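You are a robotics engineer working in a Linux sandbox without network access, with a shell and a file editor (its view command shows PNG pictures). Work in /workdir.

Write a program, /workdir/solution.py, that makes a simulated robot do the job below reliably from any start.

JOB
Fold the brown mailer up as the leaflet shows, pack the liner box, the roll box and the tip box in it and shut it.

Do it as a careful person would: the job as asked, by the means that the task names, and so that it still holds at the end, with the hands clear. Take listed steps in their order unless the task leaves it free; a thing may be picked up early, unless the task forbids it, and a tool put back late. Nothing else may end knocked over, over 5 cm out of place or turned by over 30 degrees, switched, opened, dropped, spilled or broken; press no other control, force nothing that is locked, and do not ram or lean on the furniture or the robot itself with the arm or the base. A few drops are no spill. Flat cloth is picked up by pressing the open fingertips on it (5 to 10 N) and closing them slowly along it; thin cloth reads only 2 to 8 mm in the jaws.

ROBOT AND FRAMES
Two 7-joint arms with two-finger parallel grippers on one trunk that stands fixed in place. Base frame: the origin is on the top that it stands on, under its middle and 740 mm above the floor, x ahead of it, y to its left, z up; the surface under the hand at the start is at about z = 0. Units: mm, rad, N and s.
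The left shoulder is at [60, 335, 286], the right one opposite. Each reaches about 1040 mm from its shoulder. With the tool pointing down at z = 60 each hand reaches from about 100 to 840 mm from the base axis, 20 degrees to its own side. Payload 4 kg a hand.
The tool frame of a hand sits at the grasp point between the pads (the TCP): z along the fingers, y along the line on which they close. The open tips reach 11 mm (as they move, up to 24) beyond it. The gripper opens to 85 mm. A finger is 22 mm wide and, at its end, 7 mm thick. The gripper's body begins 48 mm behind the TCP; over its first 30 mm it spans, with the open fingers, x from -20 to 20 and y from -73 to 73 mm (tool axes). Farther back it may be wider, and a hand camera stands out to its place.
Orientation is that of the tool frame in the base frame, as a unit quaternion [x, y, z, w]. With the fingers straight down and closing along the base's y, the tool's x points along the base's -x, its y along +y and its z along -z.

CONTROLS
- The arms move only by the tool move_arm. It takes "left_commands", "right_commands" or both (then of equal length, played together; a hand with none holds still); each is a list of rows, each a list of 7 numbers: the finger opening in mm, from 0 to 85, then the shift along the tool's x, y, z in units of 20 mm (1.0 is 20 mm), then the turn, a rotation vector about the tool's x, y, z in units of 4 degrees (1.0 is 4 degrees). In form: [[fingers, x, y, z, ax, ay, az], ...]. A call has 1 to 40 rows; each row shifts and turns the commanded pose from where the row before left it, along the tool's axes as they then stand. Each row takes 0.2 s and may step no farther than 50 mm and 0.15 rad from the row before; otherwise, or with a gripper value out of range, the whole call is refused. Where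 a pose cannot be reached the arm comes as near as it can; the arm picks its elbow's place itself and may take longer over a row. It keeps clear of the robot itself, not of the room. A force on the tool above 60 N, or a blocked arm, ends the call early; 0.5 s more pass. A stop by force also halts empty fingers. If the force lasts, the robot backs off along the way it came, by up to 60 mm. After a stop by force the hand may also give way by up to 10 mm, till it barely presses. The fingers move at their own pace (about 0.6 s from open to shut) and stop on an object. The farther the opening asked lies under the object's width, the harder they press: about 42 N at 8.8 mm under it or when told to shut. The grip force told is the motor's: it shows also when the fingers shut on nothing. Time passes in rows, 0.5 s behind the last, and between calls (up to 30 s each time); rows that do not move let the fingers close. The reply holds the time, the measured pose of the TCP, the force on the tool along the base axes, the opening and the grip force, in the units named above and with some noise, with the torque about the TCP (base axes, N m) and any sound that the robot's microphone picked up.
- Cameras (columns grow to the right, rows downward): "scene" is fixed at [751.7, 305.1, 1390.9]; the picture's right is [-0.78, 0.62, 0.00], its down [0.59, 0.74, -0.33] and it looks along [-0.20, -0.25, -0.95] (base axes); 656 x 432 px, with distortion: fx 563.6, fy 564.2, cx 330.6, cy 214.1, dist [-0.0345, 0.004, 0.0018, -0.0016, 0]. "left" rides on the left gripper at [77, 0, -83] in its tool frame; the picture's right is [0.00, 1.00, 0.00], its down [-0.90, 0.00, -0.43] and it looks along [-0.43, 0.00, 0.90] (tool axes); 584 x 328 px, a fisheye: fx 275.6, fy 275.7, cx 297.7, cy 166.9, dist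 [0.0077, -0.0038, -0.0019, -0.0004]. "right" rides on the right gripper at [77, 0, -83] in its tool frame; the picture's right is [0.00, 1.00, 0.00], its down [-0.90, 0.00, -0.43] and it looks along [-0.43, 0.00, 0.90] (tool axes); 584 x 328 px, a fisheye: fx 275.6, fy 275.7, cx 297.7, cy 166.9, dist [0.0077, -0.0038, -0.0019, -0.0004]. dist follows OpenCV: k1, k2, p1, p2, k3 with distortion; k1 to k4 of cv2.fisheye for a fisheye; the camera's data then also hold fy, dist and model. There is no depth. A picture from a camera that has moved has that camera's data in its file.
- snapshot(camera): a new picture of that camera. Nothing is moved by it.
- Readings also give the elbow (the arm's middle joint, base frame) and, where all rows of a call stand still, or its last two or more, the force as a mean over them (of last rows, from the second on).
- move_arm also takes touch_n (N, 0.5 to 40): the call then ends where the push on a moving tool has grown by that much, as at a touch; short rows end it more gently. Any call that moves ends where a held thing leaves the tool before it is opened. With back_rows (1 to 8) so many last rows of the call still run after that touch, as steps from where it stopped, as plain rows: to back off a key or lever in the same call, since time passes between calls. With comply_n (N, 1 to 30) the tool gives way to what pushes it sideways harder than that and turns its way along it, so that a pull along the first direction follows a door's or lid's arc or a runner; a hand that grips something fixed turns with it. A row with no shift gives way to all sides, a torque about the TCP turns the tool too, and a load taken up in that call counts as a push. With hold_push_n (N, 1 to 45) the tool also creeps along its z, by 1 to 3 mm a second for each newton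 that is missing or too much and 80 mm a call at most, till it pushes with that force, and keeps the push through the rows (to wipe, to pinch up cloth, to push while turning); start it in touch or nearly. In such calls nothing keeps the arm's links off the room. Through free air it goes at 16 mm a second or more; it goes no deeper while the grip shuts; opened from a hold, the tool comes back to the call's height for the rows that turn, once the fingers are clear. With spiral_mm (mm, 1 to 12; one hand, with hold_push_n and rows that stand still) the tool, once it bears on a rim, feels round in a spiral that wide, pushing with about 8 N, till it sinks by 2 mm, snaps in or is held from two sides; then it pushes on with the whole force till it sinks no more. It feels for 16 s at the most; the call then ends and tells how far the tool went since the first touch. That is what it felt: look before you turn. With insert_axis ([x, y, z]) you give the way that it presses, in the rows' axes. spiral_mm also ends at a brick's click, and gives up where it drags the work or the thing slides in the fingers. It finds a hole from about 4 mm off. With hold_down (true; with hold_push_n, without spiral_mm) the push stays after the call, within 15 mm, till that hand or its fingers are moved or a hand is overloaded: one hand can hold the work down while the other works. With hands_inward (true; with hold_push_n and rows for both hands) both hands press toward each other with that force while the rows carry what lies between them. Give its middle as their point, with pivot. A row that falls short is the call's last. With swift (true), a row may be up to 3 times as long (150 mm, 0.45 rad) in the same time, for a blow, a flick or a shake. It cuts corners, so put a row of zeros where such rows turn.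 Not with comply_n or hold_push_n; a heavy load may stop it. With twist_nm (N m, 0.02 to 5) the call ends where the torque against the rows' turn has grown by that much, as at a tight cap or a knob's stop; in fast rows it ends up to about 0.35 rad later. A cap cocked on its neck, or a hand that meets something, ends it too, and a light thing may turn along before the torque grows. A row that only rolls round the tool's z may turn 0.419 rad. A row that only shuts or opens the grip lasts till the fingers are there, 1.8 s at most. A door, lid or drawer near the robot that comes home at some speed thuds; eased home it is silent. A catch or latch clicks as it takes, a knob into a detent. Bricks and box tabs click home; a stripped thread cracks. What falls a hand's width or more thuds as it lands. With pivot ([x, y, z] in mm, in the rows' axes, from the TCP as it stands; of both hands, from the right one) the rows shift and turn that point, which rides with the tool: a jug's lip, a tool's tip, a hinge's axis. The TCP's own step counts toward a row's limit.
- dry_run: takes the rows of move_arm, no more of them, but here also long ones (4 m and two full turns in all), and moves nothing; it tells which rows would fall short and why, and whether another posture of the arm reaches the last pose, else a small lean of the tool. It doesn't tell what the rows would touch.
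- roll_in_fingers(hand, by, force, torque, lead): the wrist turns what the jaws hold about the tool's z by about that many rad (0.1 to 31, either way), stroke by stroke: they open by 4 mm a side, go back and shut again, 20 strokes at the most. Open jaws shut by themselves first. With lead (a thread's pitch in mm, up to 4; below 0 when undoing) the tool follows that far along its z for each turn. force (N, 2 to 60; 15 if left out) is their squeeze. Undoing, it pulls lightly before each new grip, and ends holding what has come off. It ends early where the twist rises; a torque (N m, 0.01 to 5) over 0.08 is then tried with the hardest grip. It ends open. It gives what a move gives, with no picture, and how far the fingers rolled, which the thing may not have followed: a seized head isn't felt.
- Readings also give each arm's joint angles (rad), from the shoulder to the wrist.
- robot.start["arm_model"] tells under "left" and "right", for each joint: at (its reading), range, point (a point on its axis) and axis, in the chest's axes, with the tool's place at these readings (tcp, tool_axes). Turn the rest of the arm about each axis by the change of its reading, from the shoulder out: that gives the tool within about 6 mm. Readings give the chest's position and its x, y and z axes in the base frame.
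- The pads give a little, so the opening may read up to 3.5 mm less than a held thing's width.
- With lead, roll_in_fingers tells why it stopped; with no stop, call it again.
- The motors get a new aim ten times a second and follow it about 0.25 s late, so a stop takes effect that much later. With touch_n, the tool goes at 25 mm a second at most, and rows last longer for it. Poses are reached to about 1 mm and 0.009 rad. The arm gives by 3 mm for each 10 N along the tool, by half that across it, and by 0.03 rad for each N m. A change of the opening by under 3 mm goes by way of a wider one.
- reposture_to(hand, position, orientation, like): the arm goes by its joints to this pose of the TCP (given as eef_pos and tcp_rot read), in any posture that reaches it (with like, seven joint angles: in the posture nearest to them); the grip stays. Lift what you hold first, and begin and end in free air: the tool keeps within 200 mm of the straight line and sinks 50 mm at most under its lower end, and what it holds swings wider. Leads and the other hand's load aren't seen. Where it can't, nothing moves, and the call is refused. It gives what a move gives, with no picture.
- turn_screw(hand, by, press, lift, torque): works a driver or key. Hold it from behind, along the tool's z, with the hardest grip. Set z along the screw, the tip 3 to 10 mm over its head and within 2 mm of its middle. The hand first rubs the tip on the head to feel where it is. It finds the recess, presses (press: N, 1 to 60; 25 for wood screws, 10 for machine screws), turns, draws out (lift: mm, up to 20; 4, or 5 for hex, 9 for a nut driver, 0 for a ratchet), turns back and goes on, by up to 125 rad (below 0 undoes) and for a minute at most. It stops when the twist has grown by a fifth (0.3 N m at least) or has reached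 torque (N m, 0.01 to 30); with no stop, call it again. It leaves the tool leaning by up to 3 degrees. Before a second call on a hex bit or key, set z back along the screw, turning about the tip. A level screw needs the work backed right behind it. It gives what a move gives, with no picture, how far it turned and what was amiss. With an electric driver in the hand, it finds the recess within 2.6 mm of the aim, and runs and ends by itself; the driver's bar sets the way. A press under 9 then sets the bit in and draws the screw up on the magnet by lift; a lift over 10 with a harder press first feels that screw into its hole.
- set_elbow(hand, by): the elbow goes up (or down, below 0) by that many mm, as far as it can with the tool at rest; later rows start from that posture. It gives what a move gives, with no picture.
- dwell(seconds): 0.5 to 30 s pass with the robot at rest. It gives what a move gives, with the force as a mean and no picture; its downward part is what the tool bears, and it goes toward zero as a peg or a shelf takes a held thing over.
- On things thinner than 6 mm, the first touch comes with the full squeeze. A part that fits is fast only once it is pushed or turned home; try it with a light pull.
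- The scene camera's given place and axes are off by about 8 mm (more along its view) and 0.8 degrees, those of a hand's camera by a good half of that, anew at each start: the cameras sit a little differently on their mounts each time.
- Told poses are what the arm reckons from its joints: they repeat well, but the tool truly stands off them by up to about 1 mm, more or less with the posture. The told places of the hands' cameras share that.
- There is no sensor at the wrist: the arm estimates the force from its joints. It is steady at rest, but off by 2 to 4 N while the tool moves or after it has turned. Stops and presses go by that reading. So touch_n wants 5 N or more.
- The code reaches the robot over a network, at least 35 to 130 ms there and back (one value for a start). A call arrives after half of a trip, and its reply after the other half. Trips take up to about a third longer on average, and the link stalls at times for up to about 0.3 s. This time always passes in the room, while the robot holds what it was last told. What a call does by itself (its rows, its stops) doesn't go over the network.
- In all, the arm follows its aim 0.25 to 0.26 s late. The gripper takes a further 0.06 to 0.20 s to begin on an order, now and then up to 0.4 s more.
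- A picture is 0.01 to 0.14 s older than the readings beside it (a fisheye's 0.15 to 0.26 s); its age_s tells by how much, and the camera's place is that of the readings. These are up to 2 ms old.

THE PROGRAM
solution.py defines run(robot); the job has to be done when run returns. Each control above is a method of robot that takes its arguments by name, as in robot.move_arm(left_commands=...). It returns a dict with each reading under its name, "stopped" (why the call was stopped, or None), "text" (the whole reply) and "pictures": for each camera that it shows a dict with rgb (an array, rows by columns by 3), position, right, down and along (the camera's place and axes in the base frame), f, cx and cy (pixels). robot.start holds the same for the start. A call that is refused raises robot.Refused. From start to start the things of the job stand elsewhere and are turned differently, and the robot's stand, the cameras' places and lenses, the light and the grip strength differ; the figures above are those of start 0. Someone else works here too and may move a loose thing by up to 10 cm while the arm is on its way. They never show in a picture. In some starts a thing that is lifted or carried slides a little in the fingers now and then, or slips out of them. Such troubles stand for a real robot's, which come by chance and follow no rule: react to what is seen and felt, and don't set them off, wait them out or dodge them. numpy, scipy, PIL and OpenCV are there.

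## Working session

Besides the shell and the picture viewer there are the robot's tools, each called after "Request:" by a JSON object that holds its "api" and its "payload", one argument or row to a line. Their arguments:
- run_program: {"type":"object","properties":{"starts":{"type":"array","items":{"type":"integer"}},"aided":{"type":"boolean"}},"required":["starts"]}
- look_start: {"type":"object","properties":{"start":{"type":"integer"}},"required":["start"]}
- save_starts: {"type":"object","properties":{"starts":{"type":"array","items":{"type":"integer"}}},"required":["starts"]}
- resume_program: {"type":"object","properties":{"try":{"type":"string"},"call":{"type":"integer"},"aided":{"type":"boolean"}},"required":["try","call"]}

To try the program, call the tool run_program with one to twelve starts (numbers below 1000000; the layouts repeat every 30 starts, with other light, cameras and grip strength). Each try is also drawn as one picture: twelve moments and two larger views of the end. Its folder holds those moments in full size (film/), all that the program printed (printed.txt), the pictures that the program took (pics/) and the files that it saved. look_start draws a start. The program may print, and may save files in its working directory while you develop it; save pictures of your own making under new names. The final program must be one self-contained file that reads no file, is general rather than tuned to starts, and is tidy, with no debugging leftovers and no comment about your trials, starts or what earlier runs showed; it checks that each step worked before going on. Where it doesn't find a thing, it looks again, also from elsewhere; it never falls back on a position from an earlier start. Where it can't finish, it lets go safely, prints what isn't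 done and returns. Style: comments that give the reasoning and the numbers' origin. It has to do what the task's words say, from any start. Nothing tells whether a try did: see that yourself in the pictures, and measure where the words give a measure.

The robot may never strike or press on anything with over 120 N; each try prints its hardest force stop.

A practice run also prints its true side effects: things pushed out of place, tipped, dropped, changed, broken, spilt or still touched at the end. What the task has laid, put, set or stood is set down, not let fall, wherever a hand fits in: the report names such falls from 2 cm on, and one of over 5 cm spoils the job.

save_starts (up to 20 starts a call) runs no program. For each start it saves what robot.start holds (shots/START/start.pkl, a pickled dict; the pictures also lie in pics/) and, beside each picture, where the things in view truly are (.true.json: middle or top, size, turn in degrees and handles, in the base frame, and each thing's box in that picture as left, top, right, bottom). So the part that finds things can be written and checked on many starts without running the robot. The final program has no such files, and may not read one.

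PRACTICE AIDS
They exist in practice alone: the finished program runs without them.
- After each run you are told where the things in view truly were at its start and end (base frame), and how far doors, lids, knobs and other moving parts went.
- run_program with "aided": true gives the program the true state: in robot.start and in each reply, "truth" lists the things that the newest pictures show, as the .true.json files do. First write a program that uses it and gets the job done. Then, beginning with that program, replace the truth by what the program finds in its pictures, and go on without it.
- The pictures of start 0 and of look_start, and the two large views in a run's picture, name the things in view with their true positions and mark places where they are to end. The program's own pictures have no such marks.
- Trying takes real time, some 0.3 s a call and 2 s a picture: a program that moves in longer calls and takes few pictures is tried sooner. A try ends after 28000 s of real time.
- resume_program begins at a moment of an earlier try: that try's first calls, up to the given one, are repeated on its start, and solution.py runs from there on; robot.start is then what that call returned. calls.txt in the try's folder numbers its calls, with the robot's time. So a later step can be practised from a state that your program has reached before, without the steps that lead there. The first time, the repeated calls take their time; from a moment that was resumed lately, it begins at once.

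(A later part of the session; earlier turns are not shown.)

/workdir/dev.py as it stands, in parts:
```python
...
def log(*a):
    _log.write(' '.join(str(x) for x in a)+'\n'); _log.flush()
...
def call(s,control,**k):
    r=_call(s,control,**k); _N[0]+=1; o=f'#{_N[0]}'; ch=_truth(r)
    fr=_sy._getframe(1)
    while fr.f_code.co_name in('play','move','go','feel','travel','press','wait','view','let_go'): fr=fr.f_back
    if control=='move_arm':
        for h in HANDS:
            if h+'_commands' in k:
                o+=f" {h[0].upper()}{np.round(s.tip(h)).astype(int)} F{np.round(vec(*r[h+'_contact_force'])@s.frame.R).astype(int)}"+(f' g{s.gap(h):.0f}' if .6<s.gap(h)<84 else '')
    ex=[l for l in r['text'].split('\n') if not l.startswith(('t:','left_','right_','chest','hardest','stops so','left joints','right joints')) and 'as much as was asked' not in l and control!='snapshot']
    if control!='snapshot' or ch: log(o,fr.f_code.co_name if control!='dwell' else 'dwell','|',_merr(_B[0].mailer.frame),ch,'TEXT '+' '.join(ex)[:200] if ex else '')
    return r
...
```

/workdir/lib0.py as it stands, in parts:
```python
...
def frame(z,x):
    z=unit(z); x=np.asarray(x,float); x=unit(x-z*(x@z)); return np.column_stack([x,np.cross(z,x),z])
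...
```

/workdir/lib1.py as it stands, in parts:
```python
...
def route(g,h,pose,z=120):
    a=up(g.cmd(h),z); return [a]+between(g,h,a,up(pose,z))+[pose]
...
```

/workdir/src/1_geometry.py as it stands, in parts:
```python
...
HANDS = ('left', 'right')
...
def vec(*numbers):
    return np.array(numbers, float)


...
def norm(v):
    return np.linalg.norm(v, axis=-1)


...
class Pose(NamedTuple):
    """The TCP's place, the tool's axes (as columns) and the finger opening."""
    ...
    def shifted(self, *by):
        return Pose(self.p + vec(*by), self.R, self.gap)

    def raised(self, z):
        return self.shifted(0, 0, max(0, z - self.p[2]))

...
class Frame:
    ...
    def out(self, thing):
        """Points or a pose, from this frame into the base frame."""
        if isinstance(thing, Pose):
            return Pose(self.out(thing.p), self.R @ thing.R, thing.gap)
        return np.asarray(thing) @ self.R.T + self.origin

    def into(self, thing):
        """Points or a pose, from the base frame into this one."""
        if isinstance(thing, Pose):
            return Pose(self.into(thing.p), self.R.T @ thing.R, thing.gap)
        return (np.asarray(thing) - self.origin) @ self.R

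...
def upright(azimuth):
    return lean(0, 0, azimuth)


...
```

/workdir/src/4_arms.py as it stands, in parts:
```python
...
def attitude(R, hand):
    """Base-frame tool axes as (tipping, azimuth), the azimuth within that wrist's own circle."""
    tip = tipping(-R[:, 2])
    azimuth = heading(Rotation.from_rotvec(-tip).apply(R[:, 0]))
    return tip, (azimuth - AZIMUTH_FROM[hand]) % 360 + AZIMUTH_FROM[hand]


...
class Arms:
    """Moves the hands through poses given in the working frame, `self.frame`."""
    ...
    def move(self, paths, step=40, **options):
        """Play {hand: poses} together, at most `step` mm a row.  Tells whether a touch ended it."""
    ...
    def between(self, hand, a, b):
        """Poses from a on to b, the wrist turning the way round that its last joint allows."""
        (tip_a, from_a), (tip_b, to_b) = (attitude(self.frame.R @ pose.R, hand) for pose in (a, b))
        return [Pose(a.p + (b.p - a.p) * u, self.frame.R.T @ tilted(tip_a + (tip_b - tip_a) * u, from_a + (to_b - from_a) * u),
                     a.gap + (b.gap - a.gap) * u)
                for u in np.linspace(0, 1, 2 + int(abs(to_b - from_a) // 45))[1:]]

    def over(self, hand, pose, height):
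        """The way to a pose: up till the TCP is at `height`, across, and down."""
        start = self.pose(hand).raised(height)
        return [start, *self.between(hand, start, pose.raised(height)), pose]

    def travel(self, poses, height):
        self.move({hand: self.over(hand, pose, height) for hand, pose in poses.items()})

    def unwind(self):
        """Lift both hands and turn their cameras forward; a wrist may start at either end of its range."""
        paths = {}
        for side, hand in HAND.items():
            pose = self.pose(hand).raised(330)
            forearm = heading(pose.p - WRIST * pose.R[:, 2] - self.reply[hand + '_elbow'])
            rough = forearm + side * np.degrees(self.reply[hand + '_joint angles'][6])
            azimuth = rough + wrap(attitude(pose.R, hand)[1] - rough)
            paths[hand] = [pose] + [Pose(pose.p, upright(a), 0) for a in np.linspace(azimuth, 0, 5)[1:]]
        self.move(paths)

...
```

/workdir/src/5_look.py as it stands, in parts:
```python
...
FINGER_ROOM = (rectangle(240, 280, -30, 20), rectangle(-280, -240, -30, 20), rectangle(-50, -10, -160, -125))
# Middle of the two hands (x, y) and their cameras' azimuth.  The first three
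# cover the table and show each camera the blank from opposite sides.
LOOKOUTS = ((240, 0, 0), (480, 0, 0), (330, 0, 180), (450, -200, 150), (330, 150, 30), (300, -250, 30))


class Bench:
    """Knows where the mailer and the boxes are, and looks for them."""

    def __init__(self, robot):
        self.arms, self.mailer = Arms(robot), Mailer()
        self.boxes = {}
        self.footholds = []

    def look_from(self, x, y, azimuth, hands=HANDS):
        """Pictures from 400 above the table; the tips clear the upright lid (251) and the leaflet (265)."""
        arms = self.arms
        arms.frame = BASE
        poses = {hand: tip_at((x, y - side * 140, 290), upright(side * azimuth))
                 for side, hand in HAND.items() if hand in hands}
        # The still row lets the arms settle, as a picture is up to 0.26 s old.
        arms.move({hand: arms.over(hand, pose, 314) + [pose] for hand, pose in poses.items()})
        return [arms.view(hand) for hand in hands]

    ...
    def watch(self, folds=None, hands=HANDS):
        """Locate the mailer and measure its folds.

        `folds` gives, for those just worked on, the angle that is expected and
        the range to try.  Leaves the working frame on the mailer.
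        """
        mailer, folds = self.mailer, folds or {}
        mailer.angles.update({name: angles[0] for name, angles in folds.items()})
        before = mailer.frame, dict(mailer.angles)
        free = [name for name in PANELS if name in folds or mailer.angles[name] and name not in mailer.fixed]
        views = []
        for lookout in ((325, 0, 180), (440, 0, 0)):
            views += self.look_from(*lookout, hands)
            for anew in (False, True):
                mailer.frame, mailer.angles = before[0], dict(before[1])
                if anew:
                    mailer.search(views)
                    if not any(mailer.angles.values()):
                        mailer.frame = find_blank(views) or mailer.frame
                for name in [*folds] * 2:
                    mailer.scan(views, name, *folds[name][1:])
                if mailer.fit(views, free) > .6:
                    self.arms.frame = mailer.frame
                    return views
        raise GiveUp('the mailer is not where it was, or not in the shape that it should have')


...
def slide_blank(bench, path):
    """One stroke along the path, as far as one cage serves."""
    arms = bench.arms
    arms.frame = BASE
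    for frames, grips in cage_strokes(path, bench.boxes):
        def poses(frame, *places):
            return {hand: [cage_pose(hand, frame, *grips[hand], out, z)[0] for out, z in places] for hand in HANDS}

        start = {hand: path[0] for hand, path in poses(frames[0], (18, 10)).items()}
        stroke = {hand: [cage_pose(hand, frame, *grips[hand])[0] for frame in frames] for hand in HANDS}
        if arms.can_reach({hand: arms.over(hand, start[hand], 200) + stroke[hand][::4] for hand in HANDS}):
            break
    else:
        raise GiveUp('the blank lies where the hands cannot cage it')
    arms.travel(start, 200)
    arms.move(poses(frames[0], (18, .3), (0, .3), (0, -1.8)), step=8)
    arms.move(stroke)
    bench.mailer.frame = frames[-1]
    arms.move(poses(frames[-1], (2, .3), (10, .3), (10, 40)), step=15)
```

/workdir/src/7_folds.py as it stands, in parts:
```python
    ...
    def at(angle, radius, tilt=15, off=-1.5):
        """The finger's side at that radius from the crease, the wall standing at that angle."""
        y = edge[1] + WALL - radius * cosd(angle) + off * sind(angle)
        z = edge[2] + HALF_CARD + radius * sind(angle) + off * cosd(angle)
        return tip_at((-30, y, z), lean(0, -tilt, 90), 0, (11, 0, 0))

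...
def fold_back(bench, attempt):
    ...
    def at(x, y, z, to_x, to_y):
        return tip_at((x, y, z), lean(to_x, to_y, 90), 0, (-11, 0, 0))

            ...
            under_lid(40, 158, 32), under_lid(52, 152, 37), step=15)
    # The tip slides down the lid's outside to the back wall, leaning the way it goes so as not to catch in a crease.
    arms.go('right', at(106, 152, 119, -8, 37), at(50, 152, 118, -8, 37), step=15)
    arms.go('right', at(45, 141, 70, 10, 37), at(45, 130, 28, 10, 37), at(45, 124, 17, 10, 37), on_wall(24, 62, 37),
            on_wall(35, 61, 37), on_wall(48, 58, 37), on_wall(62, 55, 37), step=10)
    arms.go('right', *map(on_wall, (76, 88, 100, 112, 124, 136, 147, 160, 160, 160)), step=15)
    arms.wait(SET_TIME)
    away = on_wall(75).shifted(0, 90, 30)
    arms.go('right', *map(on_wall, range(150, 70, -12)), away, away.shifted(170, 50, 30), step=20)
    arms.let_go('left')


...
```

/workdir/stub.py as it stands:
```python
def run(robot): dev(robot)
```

```bash
cd /workdir; cat > ed.py <<'E'
def sub(f,a,b):
    import glob
    f=glob.glob(f'src/{f}_*.py')[0] if isinstance(f,int) else f
    s=open(f).read(); assert s.count(a)==1,(f,s.count(a),a); open(f,'w').write(s.replace(a,b))
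def cut(f,a,b,new):
    import glob
    f=glob.glob(f'src/{f}_*.py')[0] if isinstance(f,int) else f
    s=open(f).read(); i=s.index(a); j=s.index(b,i+1) if b else len(s); open(f,'w').write(s[:i]+new+s[j:])
E
python - <<'E'
from ed import *
cut(4,"    def travel(self","    def unwind",'''    def route(self, poses, height):
        """Ways for one or both hands to their poses, as {hand: poses}.

        The robot does not keep its hands apart, so each first moves out to its
        own side, there goes forward or back and turns, and only then comes in.
        """
        legs = {}
        for hand, pose in poses.items():
            start, end = self.aim[hand].raised(height), self.frame.out(pose).raised(height)
            y = (max if hand == 'left' else min)(start.p[1], end.p[1])
            a, b = (self.frame.into(at.shifted(0, y - at.p[1], 0)) for at in (start, end))
            legs[hand] = [self.frame.into(start), a], self.between(hand, a, b), [pose.raised(height), pose]
        longest = max(len(across) for _, across, _ in legs.values())
        return {hand: out + across + across[-1:] * (longest - len(across)) + back for hand, (out, across, back) in legs.items()}

    def travel(self, poses, height):
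        self.move(self.route(poses, height))

    def settle(self, hand, joints):
        """Put the arm in that posture with the tool where it is; left to itself, the elbow drifts into the joints' limits."""
        pose = self.aim[hand]
        self.call('reposture_to', hand=hand, position=pose.p.tolist(), like=joints,
                  orientation=Rotation.from_matrix(pose.R).as_quat().tolist())

''')
cut(5,"# Middle of the two hands","class Bench",'''# Middle of the two hands (x, y) and their cameras' azimuth.  The first three
# cover the table and show each camera the blank from opposite sides.
LOOKOUTS = ((325, 0, 180), (480, 0, 0), (260, 0, 0), (450, -200, 150), (330, 150, 30), (300, -250, 30))
# Either arm's joints at the first lookout, by the arm model, with the elbow swung 20 degrees outward.
POSTURE = [-.5, .26, -1.37, 1.75, .26, 1.34, 2.22]


''')
cut(5,"        # The still row lets","        return [arms.view",'''        # A leaning hand straightens as it rises, or its wrist would be overbent.
        arms.move({hand: [Pose(arms.aim[hand].raised(314).p, upright(attitude(arms.aim[hand].R, hand)[1]), arms.aim[hand].gap)]
                   for hand in hands})
        # The still row lets the arms come to rest, as a picture is up to 0.26 s old.
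        arms.move({hand: path + path[-1:] for hand, path in arms.route(poses, 314).items()})
        if (x, y, azimuth) == LOOKOUTS[0]:
            for hand in hands:
                arms.settle(hand, POSTURE)
''')
sub(5,"for lookout in ((325, 0, 180), (440, 0, 0)):","for lookout in LOOKOUTS[:2]:")
sub(5,"{hand: arms.over(hand, start[hand], 200) + stroke[hand][::4] for hand in HANDS}","{hand: way + stroke[hand][::4] for hand, way in arms.route(start, 200).items()}")
sub(7,"away, away.shifted(170, 50, 30), step=20)","away, away.shifted(170, 50, 30), step=20)")
sub('dev.py',"    ex=[l for","    if control=='reposture_to': o+=f\" {k['hand'][0]} was {_Q.get(k['hand'])} now {r[k['hand']+'_joint angles']}\" if norm(vec(*_Q[k['hand']])-k['like'])>1.5 or norm(vec(*r[k['hand']+'_joint angles'])-k['like'])>.15 else ''\n    if control!='snapshot': _Q.update({h:r[h+'_joint angles'] for h in HANDS})\n    ex=[l for")
sub('dev.py',"_T={};","_T={}; _Q={};")
sub('dev.py',"if control!='snapshot' or ch: log(","if control not in('snapshot','reposture_to') or ch or ex or len(o)>6: log(")
E
./mk stub.py
```

```text
(no output)
```

Request:
{"api": "run_program", "payload": {
  "starts": [27,3,6,10],
  "aided": true
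}}

```text
start 27: the program ran to its end; ended at 284 s after 130 calls; force stops 1, the hardest at 60 N; side effects: none; picture: runs/043_start27/film.png
truly, at the start (base frame, mm): brown mailer middle [315.0, -7.0, 2.0], turned -126.0 degrees; liner box middle [215.0, 253.0, 8.0], turned -14.0 degrees; brown mailer inside top [318.0, -10.0, 3.0], turned -126.0 degrees; roll box middle [52.0, 146.0, 8.0], turned 5.0 degrees; tip box middle [642.0, -301.0, 8.0], turned 150.0 degrees; brown mailer tuck flap middle [539.0, -169.0, 2.0], turned to -0.0 degrees (shut 90.0, open 0.0); brown mailer right lid wing middle [400.0, -209.0, 2.0], turned to 0.0 degrees (shut 90.0, open 0.0); brown mailer lid middle [467.0, -117.0, 2.0], turned to -0.0 degrees (shut 90.0, open 0.0); brown mailer left inner wall middle [438.0, 164.0, 2.0], turned to -0.0 degrees (shut 90.0, open 0.0); brown mailer left wall top middle [416.0, 133.0, 2.0], turned to -0.0 degrees (shut 90.0, open 0.0); brown mailer left outer wall middle [393.0, 101.0, 2.0], turned to -0.0 degrees (shut 90.0, open 0.0); brown mailer left front ear middle [310.0, 146.0, 2.0], turned to -0.0 degrees (shut 90.0, open 0.0); brown mailer left back ear middle [461.0, 37.0, 2.0], turned to 0.0 degrees (shut 90.0, open 0.0); brown mailer right back ear middle [319.0, -160.0, 2.0], turned to 0.0 degrees (shut 90.0, open 0.0); brown mailer back wall middle [391.0, -63.0, 2.0], turned to -0.0 degrees (shut 90.0, open 0.0); brown mailer left lid wing middle [533.0, -25.0, 2.0], turned to 0.0 degrees (shut 90.0, open 0.0)
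truly, at the end (base frame, mm): brown mailer middle [270.0, 22.0, 9.0], turned -101.0 degrees; liner box middle [196.0, 241.0, 8.0], turned -45.0 degrees; brown mailer inside top [274.0, 21.0, 10.0], turned -101.0 degrees; roll box middle [52.0, 146.0, 8.0], turned 5.0 degrees; tip box middle [642.0, -301.0, 8.0], turned 150.0 degrees; brown mailer left front ear middle [231.0, 152.0, 50.0], turned to -16.6 degrees (shut 90.0, open 0.0); brown mailer right front ear middle [184.0, -83.0, 50.0], turned to -16.7 degrees (shut 90.0, open 0.0); brown mailer front wall middle [215.0, 33.0, 51.0], turned to 87.6 degrees (shut 90.0, open 0.0); brown mailer left outer wall middle [296.0, 153.0, 9.0], turned to 0.1 degrees (shut 90.0, open 0.0); brown mailer left wall top middle [304.0, 191.0, 9.0], turned to -0.1 degrees (shut 90.0, open 0.0); brown mailer right back ear middle [337.0, -115.0, 2.0], turned to 0.1 degrees (shut 90.0, open 0.0); brown mailer right lid wing middle [429.0, -126.0, 17.0], turned to 1.1 degrees (shut 90.0, open 0.0); brown mailer right outer wall middle [243.0, -109.0, 9.0], turned to 0.0 degrees (shut 90.0, open 0.0); brown mailer right wall top middle [236.0, -148.0, 9.0], turned to -0.0 degrees (shut 90.0, open 0.0); brown mailer left inner wall middle [311.0, 229.0, 9.0], turned to -0.1 degrees (shut 90.0, open 0.0); brown mailer left back ear middle [385.0, 123.0, 2.0], turned to 0.0 degrees (shut 90.0, open 0.0)
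truly, parts that move: brown mailer tuck flap turns from 90 (shut) to 0 (open) degrees: -0 at the start, -0 to 0.9 on the way, 0.9 at the end; brown mailer right lid wing turns from 90 (shut) to 0 (open) degrees: 0 at the start, 0 to 9.7 on the way, 1.1 at the end; brown mailer lid turns from 90 (shut) to 0 (open) degrees: -0 at the start, -0 to 45.6 on the way, 15.5 at the end; brown mailer left inner wall turns from 90 (shut) to 0 (open) degrees: -0 at the start, -0.1 to -0 on the way, -0.1 at the end; brown mailer left wall top turns from 90 (shut) to 0 (open) degrees: -0 at the start, -0.1 to -0 on the way, -0.1 at the end; brown mailer left outer wall turns from 90 (shut) to 0 (open) degrees: -0 at the start, -0 to 0.2 on the way, 0.1 at the end; brown mailer left front ear turns from 90 (shut) to 0 (open) degrees: -0 at the start, -38.3 to 0.1 on the way, -16.6 at the end; brown mailer left back ear turns from 90 (shut) to 0 (open) degrees: 0 at the start, 0 to 0.1 on the way, 0 at the end

start 3: the program ran to its end; ended at 330 s after 137 calls; force stops 0; side effects: none; picture: runs/043_start3/film.png
truly, at the start (base frame, mm): brown mailer middle [354.0, -222.0, 2.0], turned 89.0 degrees; liner box middle [233.0, 77.0, 8.0], turned -12.0 degrees; brown mailer inside top [350.0, -222.0, 3.0], turned 89.0 degrees; roll box middle [379.0, 158.0, 8.0], turned -86.0 degrees; tip box middle [261.0, -588.0, 8.0], turned 21.0 degrees; brown mailer right wall top middle [356.0, -49.0, 2.0], turned to 0.0 degrees (shut 90.0, open 0.0); brown mailer right inner wall middle [356.0, -11.0, 2.0], turned to 0.0 degrees (shut 90.0, open 0.0); brown mailer right outer wall middle [355.0, -88.0, 2.0], turned to -0.0 degrees (shut 90.0, open 0.0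); brown mailer left inner wall middle [352.0, -433.0, 2.0], turned to 0.0 degrees (shut 90.0, open 0.0); brown mailer right front ear middle [448.0, -102.0, 2.0], turned to -0.0 degrees (shut 90.0, open 0.0); brown mailer left wall top middle [352.0, -395.0, 2.0], turned to 0.0 degrees (shut 90.0, open 0.0); brown mailer right back ear middle [262.0, -100.0, 2.0], turned to 0.0 degrees (shut 90.0, open 0.0); brown mailer left outer wall middle [353.0, -356.0, 2.0], turned to -0.0 degrees (shut 90.0, open 0.0); brown mailer left front ear middle [446.0, -344.0, 2.0], turned to -0.0 degrees (shut 90.0, open 0.0); brown mailer left back ear middle [260.0, -342.0, 2.0], turned to 0.0 degrees (shut 90.0, open 0.0); brown mailer front wall middle [448.0, -223.0, 2.0], turned to -0.0 degrees (shut 90.0, open 0.0)
truly, at the end (base frame, mm): brown mailer middle [239.0, 19.0, 10.0], turned -99.0 degrees; liner box middle [106.0, 146.0, 8.0], turned 60.0 degrees; brown mailer inside top [243.0, 18.0, 11.0], turned -99.0 degrees; roll box middle [177.0, 242.0, 8.0], turned -135.0 degrees; tip box middle [261.0, -588.0, 8.0], turned 21.0 degrees; brown mailer left front ear middle [197.0, 148.0, 53.0], turned to -17.0 degrees (shut 90.0, open 0.0); brown mailer right lid wing middle [403.0, -123.0, 17.0], turned to 1.1 degrees (shut 90.0, open 0.0); brown mailer left outer wall middle [261.0, 151.0, 10.0], turned to 0.0 degrees (shut 90.0, open 0.0); brown mailer right back ear middle [311.0, -116.0, 2.0], turned to 0.4 degrees (shut 90.0, open 0.0); brown mailer right front ear middle [158.0, -90.0, 53.0], turned to -17.7 degrees (shut 90.0, open 0.0); brown mailer left wall top middle [267.0, 190.0, 10.0], turned to -0.3 degrees (shut 90.0, open 0.0); brown mailer left back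 ear middle [350.0, 124.0, 2.0], turned to 0.2 degrees (shut 90.0, open 0.0); brown mailer front wall middle [185.0, 28.0, 53.0], turned to 88.2 degrees (shut 90.0, open 0.0); brown mailer left inner wall middle [273.0, 227.0, 10.0], turned to 0.3 degrees (shut 90.0, open 0.0); brown mailer left lid wing middle [440.0, 101.0, 16.0], turned to -0.7 degrees (shut 90.0, open 0.0); brown mailer right outer wall middle [218.0, -113.0, 10.0], turned to 0.1 degrees (shut 90.0, open 0.0)
truly, parts that move: brown mailer right wall top turns from 90 (shut) to 0 (open) degrees: 0 at the start, -0.5 to 0.1 on the way, -0.1 at the end; brown mailer right inner wall turns from 90 (shut) to 0 (open) degrees: 0 at the start, -0.2 to 0 on the way, -0.2 at the end; brown mailer right outer wall turns from 90 (shut) to 0 (open) degrees: -0 at the start, -2.3 to 0.6 on the way, 0.1 at the end; brown mailer left inner wall turns from 90 (shut) to 0 (open) degrees: 0 at the start, 0 to 0.5 on the way, 0.3 at the end; brown mailer right front ear turns from 90 (shut) to 0 (open) degrees: -0 at the start, -40.8 to 0.4 on the way, -17.7 at the end; brown mailer left wall top turns from 90 (shut) to 0 (open) degrees: 0 at the start, -0.5 to 0 on the way, -0.3 at the end; brown mailer right back ear turns from 90 (shut) to 0 (open) degrees: 0 at the start, -1 to 3.2 on the way, 0.4 at the end; brown mailer left outer wall turns from 90 (shut) to 0 (open) degrees: -0 at the start, -0.5 to 0.2 on the way, 0 at the end

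start 6: the program ran to its end; ended at 58 s after 23 calls; force stops 0; side effects: none; picture: runs/043_start6/film.png
truly, at the start (base frame, mm): brown mailer middle [414.0, -127.0, 2.0], turned 145.0 degrees; liner box middle [183.0, 171.0, 8.0], turned 65.0 degrees; brown mailer inside top [412.0, -130.0, 3.0], turned 145.0 degrees; roll box middle [110.0, -41.0, 8.0], turned -137.0 degrees; tip box middle [682.0, -257.0, 8.0], turned 100.0 degrees; brown mailer front wall middle [469.0, -50.0, 2.0], turned to 0.0 degrees (shut 90.0, open 0.0); brown mailer lid middle [305.0, -279.0, 2.0], turned to -0.0 degrees (shut 90.0, open 0.0); brown mailer left lid wing middle [398.0, -345.0, 2.0], turned to 0.0 degrees (shut 90.0, open 0.0); brown mailer right front ear middle [369.0, 20.0, 2.0], turned to -0.0 degrees (shut 90.0, open 0.0); brown mailer left front ear middle [567.0, -121.0, 2.0], turned to -0.0 degrees (shut 90.0, open 0.0); brown mailer back wall middle [359.0, -204.0, 2.0], turned to -0.0 degrees (shut 90.0, open 0.0); brown mailer left back ear middle [459.0, -273.0, 2.0], turned to 0.0 degrees (shut 90.0, open 0.0); brown mailer tuck flap middle [254.0, -352.0, 2.0], turned to -0.0 degrees (shut 90.0, open 0.0); brown mailer right lid wing middle [213.0, -213.0, 2.0], turned to 0.0 degrees (shut 90.0, open 0.0); brown mailer right back ear middle [261.0, -132.0, 2.0], turned to 0.0 degrees (shut 90.0, open 0.0); brown mailer left outer wall middle [523.0, -204.0, 2.0], turned to -0.0 degrees (shut 90.0, open 0.0)
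truly, at the end (base frame, mm): brown mailer middle [414.0, -127.0, 2.0], turned 145.0 degrees; liner box middle [183.0, 171.0, 8.0], turned 65.0 degrees; brown mailer inside top [412.0, -130.0, 3.0], turned 145.0 degrees; roll box middle [110.0, -41.0, 8.0], turned -137.0 degrees; tip box middle [682.0, -257.0, 8.0], turned 100.0 degrees; brown mailer front wall middle [469.0, -50.0, 2.0], turned to 0.0 degrees (shut 90.0, open 0.0); brown mailer right front ear middle [369.0, 20.0, 2.0], turned to -0.0 degrees (shut 90.0, open 0.0); brown mailer left front ear middle [567.0, -121.0, 2.0], turned to -0.0 degrees (shut 90.0, open 0.0); brown mailer right outer wall middle [305.0, -49.0, 2.0], turned to -0.0 degrees (shut 90.0, open 0.0); brown mailer left outer wall middle [523.0, -204.0, 2.0], turned to -0.0 degrees (shut 90.0, open 0.0); brown mailer back wall middle [359.0, -204.0, 2.0], turned to -0.0 degrees (shut 90.0, open 0.0); brown mailer right wall top middle [273.0, -26.0, 2.0], turned to 0.0 degrees (shut 90.0, open 0.0); brown mailer left wall top middle [555.0, -227.0, 2.0], turned to 0.0 degrees (shut 90.0, open 0.0); brown mailer right back ear middle [261.0, -132.0, 2.0], turned to 0.0 degrees (shut 90.0, open 0.0); brown mailer left back ear middle [459.0, -273.0, 2.0], turned to 0.0 degrees (shut 90.0, open 0.0); brown mailer right inner wall middle [242.0, -4.0, 2.0], turned to 0.0 degrees (shut 90.0, open 0.0)
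truly, parts that move: brown mailer front wall turns from 90 (shut) to 0 (open) degrees: 0 at the start, 0 to 0 on the way, 0 at the end; brown mailer lid turns from 90 (shut) to 0 (open) degrees: -0 at the start, -0 to -0 on the way, -0 at the end; brown mailer left lid wing turns from 90 (shut) to 0 (open) degrees: 0 at the start, 0 to 0 on the way, 0 at the end; brown mailer right front ear turns from 90 (shut) to 0 (open) degrees: -0 at the start, -0 to -0 on the way, -0 at the end; brown mailer left front ear turns from 90 (shut) to 0 (open) degrees: -0 at the start, -0 to -0 on the way, -0 at the end; brown mailer back wall turns from 90 (shut) to 0 (open) degrees: -0 at the start, -0 to -0 on the way, -0 at the end; brown mailer left back ear turns from 90 (shut) to 0 (open) degrees: 0 at the start, 0 to 0 on the way, 0 at the end; brown mailer tuck flap turns from 90 (shut) to 0 (open) degrees: -0 at the start, -0 to -0 on the way, -0 at the end

start 10: the program ran to its end; ended at 424 s after 148 calls; force stops 0; side effects: none; picture: runs/043_start10/film.png
truly, at the start (base frame, mm): brown mailer middle [465.0, -42.0, 2.0], turned 44.0 degrees; liner box middle [71.0, 118.0, 8.0], turned 22.0 degrees; brown mailer inside top [462.0, -39.0, 3.0], turned 44.0 degrees; roll box middle [192.0, 316.0, 8.0], turned 73.0 degrees; tip box middle [633.0, -209.0, 8.0], turned -43.0 degrees; brown mailer left front ear middle [441.0, -193.0, 2.0], turned to -0.0 degrees (shut 90.0, open 0.0); brown mailer right lid wing middle [417.0, 172.0, 2.0], turned to 0.0 degrees (shut 90.0, open 0.0); brown mailer front wall middle [530.0, -110.0, 2.0], turned to 0.0 degrees (shut 90.0, open 0.0); brown mailer right back ear middle [488.0, 109.0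, 2.0], turned to 0.0 degrees (shut 90.0, open 0.0); brown mailer left outer wall middle [368.0, -135.0, 2.0], turned to -0.0 degrees (shut 90.0, open 0.0); brown mailer left wall top middle [340.0, -161.0, 2.0], turned to 0.0 degrees (shut 90.0, open 0.0); brown mailer left inner wall middle [312.0, -188.0, 2.0], turned to 0.0 degrees (shut 90.0, open 0.0); leaflet middle [484.0, -512.0, 133.0], turned 143.0 degrees; brown mailer right inner wall middle [617.0, 104.0, 2.0], turned to -0.0 degrees (shut 90.0, open 0.0); brown mailer right wall top middle [589.0, 78.0, 2.0], turned to -0.0 degrees (shut 90.0, open 0.0); brown mailer right outer wall middle [561.0, 51.0, 2.0], turned to -0.0 degrees (shut 90.0, open 0.0)
truly, at the end (base frame, mm): brown mailer middle [329.0, -5.0, 2.0], turned -82.0 degrees; liner box middle [71.0, 118.0, 8.0], turned 22.0 degrees; brown mailer inside top [333.0, -4.0, 3.0], turned -82.0 degrees; roll box middle [192.0, 316.0, 8.0], turned 73.0 degrees; tip box middle [633.0, -209.0, 8.0], turned -43.0 degrees; brown mailer right front ear middle [304.0, -104.0, 40.0], turned to 89.2 degrees (shut 90.0, open 0.0); brown mailer right back ear middle [385.0, -95.0, 42.0], turned to 84.4 degrees (shut 90.0, open 0.0); brown mailer front wall middle [264.0, -14.0, 36.0], turned to 80.4 degrees (shut 90.0, open 0.0); brown mailer back wall middle [397.0, 5.0, 36.0], turned to 73.0 degrees (shut 90.0, open 0.0); brown mailer lid middle [451.0, 12.0, 107.0], turned to -32.8 degrees (shut 90.0, open 0.0); brown mailer left front ear middle [240.0, 104.0, 34.0], turned to -17.7 degrees (shut 90.0, open 0.0); brown mailer right lid wing middle [464.0, -100.0, 110.0], turned to 10.2 degrees (shut 90.0, open 0.0); brown mailer right outer wall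 middle [347.0, -138.0, 2.0], turned to 0.1 degrees (shut 90.0, open 0.0); brown mailer left back ear middle [359.0, 98.0, 42.0], turned to 84.6 degrees (shut 90.0, open 0.0); brown mailer right wall top middle [353.0, -176.0, 2.0], turned to 0.3 degrees (shut 90.0, open 0.0); brown mailer left lid wing middle [436.0, 125.0, 107.0], turned to 0.0 degrees (shut 90.0, open 0.0)
truly, parts that move: brown mailer left front ear turns from 90 (shut) to 0 (open) degrees: -0 at the start, -36.5 to 0.2 on the way, -17.7 at the end; brown mailer right lid wing turns from 90 (shut) to 0 (open) degrees: 0 at the start, 0 to 28.1 on the way, 10.2 at the end; brown mailer front wall turns from 90 (shut) to 0 (open) degrees: 0 at the start, 0 to 149.1 on the way, 80.4 at the end; brown mailer right back ear turns from 90 (shut) to 0 (open) degrees: 0 at the start, -36.9 to 143.4 on the way, 84.4 at the end; brown mailer left outer wall turns from 90 (shut) to 0 (open) degrees: -0 at the start, -0 to 0.7 on the way, 0.1 at the end; brown mailer left wall top turns from 90 (shut) to 0 (open) degrees: 0 at the start, -0.2 to 0 on the way, -0.2 at the end; brown mailer left inner wall turns from 90 (shut) to 0 (open) degrees: 0 at the start, -0.1 to 0 on the way, -0.1 at the end; brown mailer right inner wall turns from 90 (shut) to 0 (open) degrees: -0 at the start, -0.1 to -0 on the way, 0 at the end
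```

```bash
cd /workdir; ./lg 043_start6 | cut -c1-260; ./lg 043_start27 | sed -n '/=== 2/,$p' | head -42 | cut -c1-220
```

```text
##### 043_start6
=== 0 turn the blank after call 0 wall 0
#1 L[541 51 306] F[-5 1 -5] R[356 -291 317] F[3 -2 0] unwind | 
#2 L[541 52 306] F[-5 1 -5] R[356 -291 317] F[3 -2 0] look_from | 
#3 L[325 140 290] F[0 0 1] R[325 -140 290] F[-1 -1 0] look_from | 
#5 r was [2.487, -0.428, 1.438, 1.808, 0.426, 1.412, 2.007] now [-0.489, 0.253, -1.351, 1.758, 0.258, 1.337, 2.225] settle | 
#8 L[325 140 290] F[0 1 0] R[325 -140 290] F[0 1 0] look_from | 
#9 L[480 140 290] F[-5 0 -4] R[480 -140 290] F[3 -2 0] look_from | 
#12 L[480 140 290] F[-5 0 -4] R[480 -140 290] F[3 -2 0] look_from | 
#13 L[260 140 289] F[-5 1 -4] R[260 -140 290] F[4 -3 0] look_from | 
FIT 0.98 at [413.2 -128.2] 144.5 true-est M[0 -1 y0] 
#17 L[260 140 289] F[-5 1 -4] R[260 -140 290] F[4 -2 0] look_from | M[0 -1 y0] 
#18 L[449 -60 290] F[-2 0 -2] R[450 -340 290] F[-1 0 0] look_from | M[0 -1 y0] 
FIT 0.97 at [412.9 -127.9] 144.5 true-est M[-0 -1 y0] 
#21 R[146 -650 330] F[2 -1 -1] step_aside | M[-0 -1 y0] 
 DRY left hand would fall short: row 2, 3 (row 2: joint 4, 6 at its end (1 is at the shoulder); short by 24.0 mm and 0.0 rad; another posture of the arm reaches the last pose)
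 DRY left hand would fall short: row 3 (row 3: joint 4, 6 at its end (1 is at the shoulder); short by 56.0 mm and 0.0 rad; another posture of the arm reaches the last pose)
ABORT GiveUp('neither hand can reach the roll box') 
=== 2 raise the back wall after call 89 wall 386
#90 L[45 -20 9] F[-1 -2 3] R[110 251 6] F[0 0 1] fold_back | M[-1 -1 y0] 
#91 L[46 -20 5] F[-7 -6 41] fold_back | M[-1 -1 y0] 
#92 R[109 252 0] F[1 1 2] feel_edge | M[-1 -1 y0] 
#93 R[109 252 0] F[1 1 2] feel_edge | M[-1 -1 y0] 
#94 R[106 242 1] F[0 1 -1] feel_edge | M[-1 -1 y0] 
#95 R[106 242 2] F[1 10 -1] fold_back | M[-1 -1 y0] 
#96 R[106 214 71] F[4 8 2] fold_back | M[-1 -1 y0] RLW 10 lid 42 
#97 R[106 258 31] F[0 -1 -2] fold_back | M[-1 -1 y0] RLW 1 lid 12 
#98 R[105 162 114] F[0 4 -4] fold_back | M[-0 -1 y0] RLW 5 BW 25 lid 46 
#99 R[83 162 110] F[2 2 -2] fold_back | M[-2 -8 y0 t3] RLW 2 lid 38 TEXT stopped in row 7 (left hand): the force on the tool passed its limit at 60 N (the readings are from after the stop); the commanded pose is now the 
Back wall: stopped in row 7 (left hand): the force on the tool passed its limit at 60 N (the readings are from after the stop); the commanded pose is now the measured one
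#100 L[45 -19 23] F[-2 -1 2] recover | M[-8 -34 y-2 t14] BW 12 lid 23 
#101 L[34 -38 90] F[-2 -1 1] recover | M[-8 -34 y-2 t14] 
#102 R[80 176 129] F[0 1 -3] recover | M[-8 -35 y-2 t14] TEXT right hand out of reach, approached as far as the arm can: row 2 (row 2: joint 6 at its end (1 is at the shoulder); short by 5.0 mm and 0.017 rad)
While letting go: a pose was out of reach
#103 L[289 -16 290] F[-1 2 2] R[521 -74 290] F[-1 0 -3] look_from | M[-9 -65 y-9 t7] RFE -17 lid 16 LFE -17 BW 7 
#104 L[325 140 290] F[-1 1 4] R[325 -139 289] F[0 3 -7] look_from | M[-9 -65 y-9 t7] 
FIT 0.60 at [270. 21.2] -101.2 true-est M[-1 -0 y0 t7] FW 93/89 BW 6/7 lid 6/16 RFE -9/-17 RBE -2/0 LFE -15/-17 LBE -17/0
#109 L[-107 -44 121] F[-1 -1 3] R[140 119 253] F[-2 -3 -5] fold_back | M[-1 -0 y0 t7] TEXT left hand out of reach, approached as far as the arm can: row 8 (row 8: joint 4 at its end (1 is at the shoulder); short by 16.0 
Back wall: a pose was out of reach
#110 L[-119 -60 188] F[-1 -1 2] recover | M[-1 -0 y0 t7] 
#111 R[141 119 324] F[-2 -1 -6] recover | M[-1 -0 y0 t7] 
#112 L[229 154 290] F[0 2 3] R[359 -140 324] F[0 2 -5] look_from | M[-1 -0 y0 t7] 
#113 L[325 141 290] F[0 2 3] R[324 -140 291] F[-1 3 -6] look_from | M[-1 -0 y0 t7] 
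FIT 0.94 at [269.6 20.8] -101.3 true-est M[-1 0 y0 t7] FW 93/89 BW 4/7 lid 9/16 RFE -13/-17 RBE -6/0 LFE -15/-17 LBE -7/0
#118 L[-108 -44 121] F[-3 -1 4] R[141 119 253] F[-1 -1 -4] fold_back | M[-1 0 y0 t7] TEXT left hand out of reach, approached as far as the arm can: row 8 (row 8: joint 4 at its end (1 is at the shoulder); short by 16.0 m
Back wall: a pose was out of reach
#119 L[-119 -60 188] F[0 -2 3] recover | M[-1 0 y0 t7] 
#120 R[140 119 324] F[0 -2 -4] recover | M[-1 0 y0 t7] 
#121 L[229 154 290] F[2 1 2] R[359 -140 324] F[-2 1 -4] look_from | M[-1 0 y0 t7] 
#122 L[326 141 290] F[-1 2 3] R[326 -140 290] F[-2 2 -5] look_from | M[-1 0 y0 t7] 
FIT 0.92 at [269.6 21.] -101.3 true-est M[-1 0 y0 t7] FW 94/89 BW 4/7 lid 9/16 RFE -14/-17 RBE -5/0 LFE -15/-17 LBE -6/0
ABORT GiveUp('Back wall: no success in 3 tries') 
```

```bash
cd /workdir; ./lg 043_start10 | sed -n '/=== 2/,$p' | cut -c1-200 | head -90
```

```text
=== 2 raise the back wall after call 54 wall 268
#55 L[46 -20 10] F[0 3 0] R[109 251 7] F[2 -3 6] fold_back | M[1 1 y0] 
#56 L[46 -20 5] F[-7 0 40] fold_back | M[2 1 y0] 
#57 R[109 251 0] F[0 0 1] feel_edge | M[2 1 y0] 
#58 R[109 251 0] F[0 1 1] feel_edge | M[2 1 y0] 
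#59 R[107 245 1] F[1 1 -1] feel_edge | M[2 1 y0] 
#60 R[107 244 2] F[2 10 -2] fold_back | M[2 1 y0] 
#61 R[107 216 71] F[4 7 1] fold_back | M[2 1 y0] RLW 10 lid 42 
#62 R[106 258 32] F[0 -2 0] fold_back | M[2 1 y0] RLW 1 lid 12 
#63 R[105 166 117] F[2 5 0] fold_back | M[2 1 y0] RLW 24 TF -22 BW 27 lid 39 
#64 R[50 161 110] F[3 -2 0] fold_back | M[-0 -3 y4] RLW 8 lid 15 BW 4 TF -4 
#65 R[45 95 42] F[1 0 0] fold_back | M[-0 -3 y4] lid 13 
#66 R[45 17 16] F[1 -2 1] fold_back | M[-0 -3 y4] 
#67 dwell | M[-0 -3 y4] 
#68 R[214 224 108] F[1 -3 0] fold_back | M[-0 -3 y4] 
#69 L[46 -20 6] F[1 3 2] fold_back | M[-0 -2 y4] 
#70 L[309 -49 290] F[3 2 2] R[575 -221 289] F[-1 -2 -1] look_from | M[-1 -2 y4 t5] 
#71 L[325 140 289] F[3 1 -1] R[326 -140 290] F[2 -1 -5] look_from | M[-1 -2 y4 t5] 
FIT 0.87 at [332.5 -5.8] -85.0 true-est M[0 -0 y0 t5] FW 89/88 BW 9/4 lid -1/13 RFE -14/-18 RBE -17/0 LFE -14/-18 LBE -11/0
#76 L[46 -20 9] F[-1 4 0] R[109 252 7] F[0 -1 -1] fold_back | M[0 -0 y0 t2] 
#77 L[45 -20 4] F[-9 1 40] fold_back | M[1 -1 y0] 
#78 R[110 252 0] F[0 0 1] feel_edge | M[1 -1 y0] 
#79 R[110 252 0] F[0 0 1] feel_edge | M[1 -1 y0] 
#80 R[105 239 2] F[2 4 -1] feel_edge | M[1 -1 y0] lid 15 
Back wall: felt no card's edge
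#81 L[45 -20 5] F[0 3 2] recover | M[-0 -3 y0] 
#82 L[34 -38 72] F[1 3 0] recover | M[-1 -3 y0 t4] 
#83 R[104 235 70] F[1 -1 -2] recover | M[-1 -4 y0 t5] 
#84 L[291 -38 290] F[4 1 -1] R[576 -89 290] F[1 -2 -1] look_from | M[-1 -4 y0 t5] 
#85 L[326 141 289] F[3 1 -1] R[325 -139 289] F[4 0 -5] look_from | M[-1 -4 y0 t5] 
FIT 0.86 at [328.3 -4.4] -85.2 true-est M[1 -0 y0 t5] FW 90/88 BW 9/4 lid -0/15 RFE -15/-18 RBE -13/0 LFE -15/-18 LBE -13/0
#90 L[46 -20 9] F[-1 4 0] R[108 251 7] F[1 -1 0] fold_back | M[1 -0 y0 t2] 
#91 L[46 -20 5] F[-8 -1 39] fold_back | M[1 -0 y0] 
#92 R[109 252 0] F[0 0 1] feel_edge | M[1 -0 y0] 
#93 R[109 252 0] F[0 0 1] feel_edge | M[1 -0 y0] 
#94 R[105 240 1] F[1 2 0] feel_edge | M[2 -0 y0] 
#95 R[105 238 2] F[4 11 1] fold_back | M[2 -0 y0] TF -8 lid 20 BW 0 
#96 R[105 208 68] F[6 7 -1] fold_back | M[2 -0 y0] RLW 28 TF -16 lid 27 BW 17 
#97 R[106 258 32] F[1 -1 0] fold_back | M[2 -0 y0] RLW 10 TF -7 BW 6 lid 18 
#98 R[106 162 115] F[4 1 -2] fold_back | M[2 -0 y0] RLW 18 BW 26 lid 43 
#99 R[67 160 111] F[2 1 1] fold_back | M[-1 -2 y2] RLW 10 lid 44 BW 28 TEXT right hand out of reach, approached as far as the arm can: row 6 (row 6: joint 6 at its end (1 is at the shoulder); short by
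#100 R[62 97 41] F[1 5 -1] fold_back | M[0 -2 y2] BW 60 lid 28 TF -4 
#101 R[64 25 25] F[8 11 23] fold_back | M[0 -2 y2] RBE -24 BW 146 lid -61 
#102 dwell | M[0 -2 y2] RBE -37 BW 149 lid -65 
#103 R[232 223 108] F[1 -1 -1] fold_back | M[0 -2 y2] BW 81 RBE -18 lid -33 
#104 L[46 -20 6] F[2 1 1] fold_back | M[-1 -2 y2] 
#105 L[305 -48 289] F[5 -1 -3] R[582 -218 289] F[0 0 -1] look_from | M[-1 -2 y2] LBE -18 
#106 L[323 140 290] F[2 0 0] R[325 -157 288] F[4 0 -5] look_from | M[-1 -2 y2] 
FIT 0.91 at [325.9 -3.1] -83.0 true-est M[1 -0 y0] FW 88/88 BW 80/81 lid -31/-33 RFE -17/-18 RBE -20/-18 LFE -17/-18 LBE -18/-18
=== 3 fold the ears in after call 110 wall 575
#111 L[-37 -1 7] F[-1 3 -2] hold_base | M[1 -0 y0] 
#112 L[-37 -1 2] F[-8 -1 39] hold_base | M[1 -0 y0] 
#113 R[169 112 27] F[0 0 -2] fold_ears | M[2 1 y0] 
#114 R[146 112 22] F[0 0 -2] fold_ears | M[2 1 y0] 
#115 R[138 34 31] F[1 1 -4] fold_ears | M[2 1 y0] RBE 50 
#116 R[63 28 33] F[0 0 -3] fold_ears | M[2 1 y0] RBE 143 BW 76 
#117 dwell | M[2 1 y0] 
#118 R[161 19 104] F[-1 1 -3] fold_ears | M[2 1 y0] BW 74 RBE 84 
#119 R[142 -105 88] F[1 4 -3] fold_ears | M[2 1 y0] 
#120 R[140 -114 11] F[0 4 -4] fold_ears | M[2 1 y0] 
#121 R[139 -36 26] F[2 2 -6] fold_ears | M[3 2 y1] RFE 40 FW 93 
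#122 R[65 -27 31] F[0 5 -6] fold_ears | M[3 2 y1] RFE 151 FW 81 
#123 dwell | M[3 2 y1] 
#124 R[162 -21 102] F[-1 4 -7] fold_ears | M[3 2 y1] RFE 89 
#125 L[-37 0 3] F[0 3 -1] fold_ears | M[3 2 y1] 
#126 L[321 34 291] F[3 1 -2] R[324 -170 289] F[4 1 -6] look_from | M[3 2 y1] 
#127 L[324 140 291] F[2 2 -2] R[326 -141 289] F[2 0 -5] look_from | M[3 2 y1] 
FIT 0.93 at [327.6 -4.4] -82.4 true-est M[2 0 y0] FW 81/81 BW 74/74 lid -33/-33 RFE 88/89 RBE 85/84 LFE -18/-18 LBE -19/-18
#132 R[37 -1 6] F[0 2 -4] hold_base | M[2 0 y0] 
#133 R[37 0 2] F[7 -3 38] hold_base | M[2 0 y0] 
#134 L[-188 105 103] F[1 1 -3] fold_ears | M[1 0 y0] 
#135 L[-146 112 22] F[1 3 -1] fold_ears | M[1 0 y0] 
#136 L[-138 36 31] F[0 2 -3] fold_ears | M[1 0 y0] LBE 47 BW 78 
#137 L[-64 30 33] F[-1 2 -1] fold_ears | M[1 0 y0] LBE 142 BW 74 
#138 dwell | M[1 1 y0] 
#139 L[-160 21 103] F[0 0 -2] fold_ears | M[1 1 y0] LBE 85 
#140 L[-140 -103 87] F[1 3 -1] fold_ears | M[1 1 y0] 
#141 L[-141 -111 86] F[2 1 -2] fold_ears | M[1 1 y0] TEXT left hand out of reach, approached as far as the arm can: row 3 (row 3: joint 6, 7 at its end (1 is at the shoulder); short by 2.0 mm and 0.10
#142 L[-142 -109 87] F[2 0 -2] fold_ears | M[1 1 y0] TEXT left hand out of reach, approached as far as the arm can: row 1 (row 1: joint 6, 7 at its end (1 is at the shoulder); short by 5.0 mm and 0.0 
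Ears: a pose was out of reach
#143 L[-135 -122 134] F[1 1 -3] recover | M[1 1 y0] TEXT left hand out of reach, approached as far as the arm can: row 4 (row 4: joint 6, 7 at its end (1 is at the shoulder); short by 8.0 mm and 0.0 r
While letting go: a pose was out of reach
#144 R[36 1 3] F[-2 7 -2] recover | M[1 1 y0] 
#145 R[38 0 72] F[1 5 -6] recover | M[1 1 y0] 
#146 L[187 114 142] F[2 -1 -2] R[332 -42 109] F[4 0 -6] look_from | M[1 1 y0] TEXT left hand out of reach, approached as far as the arm can: row 1 (row 1: joint 6, 7 at its end (1 is at the shoulder);
ABORT Trouble('a pose was out of reach') 
```

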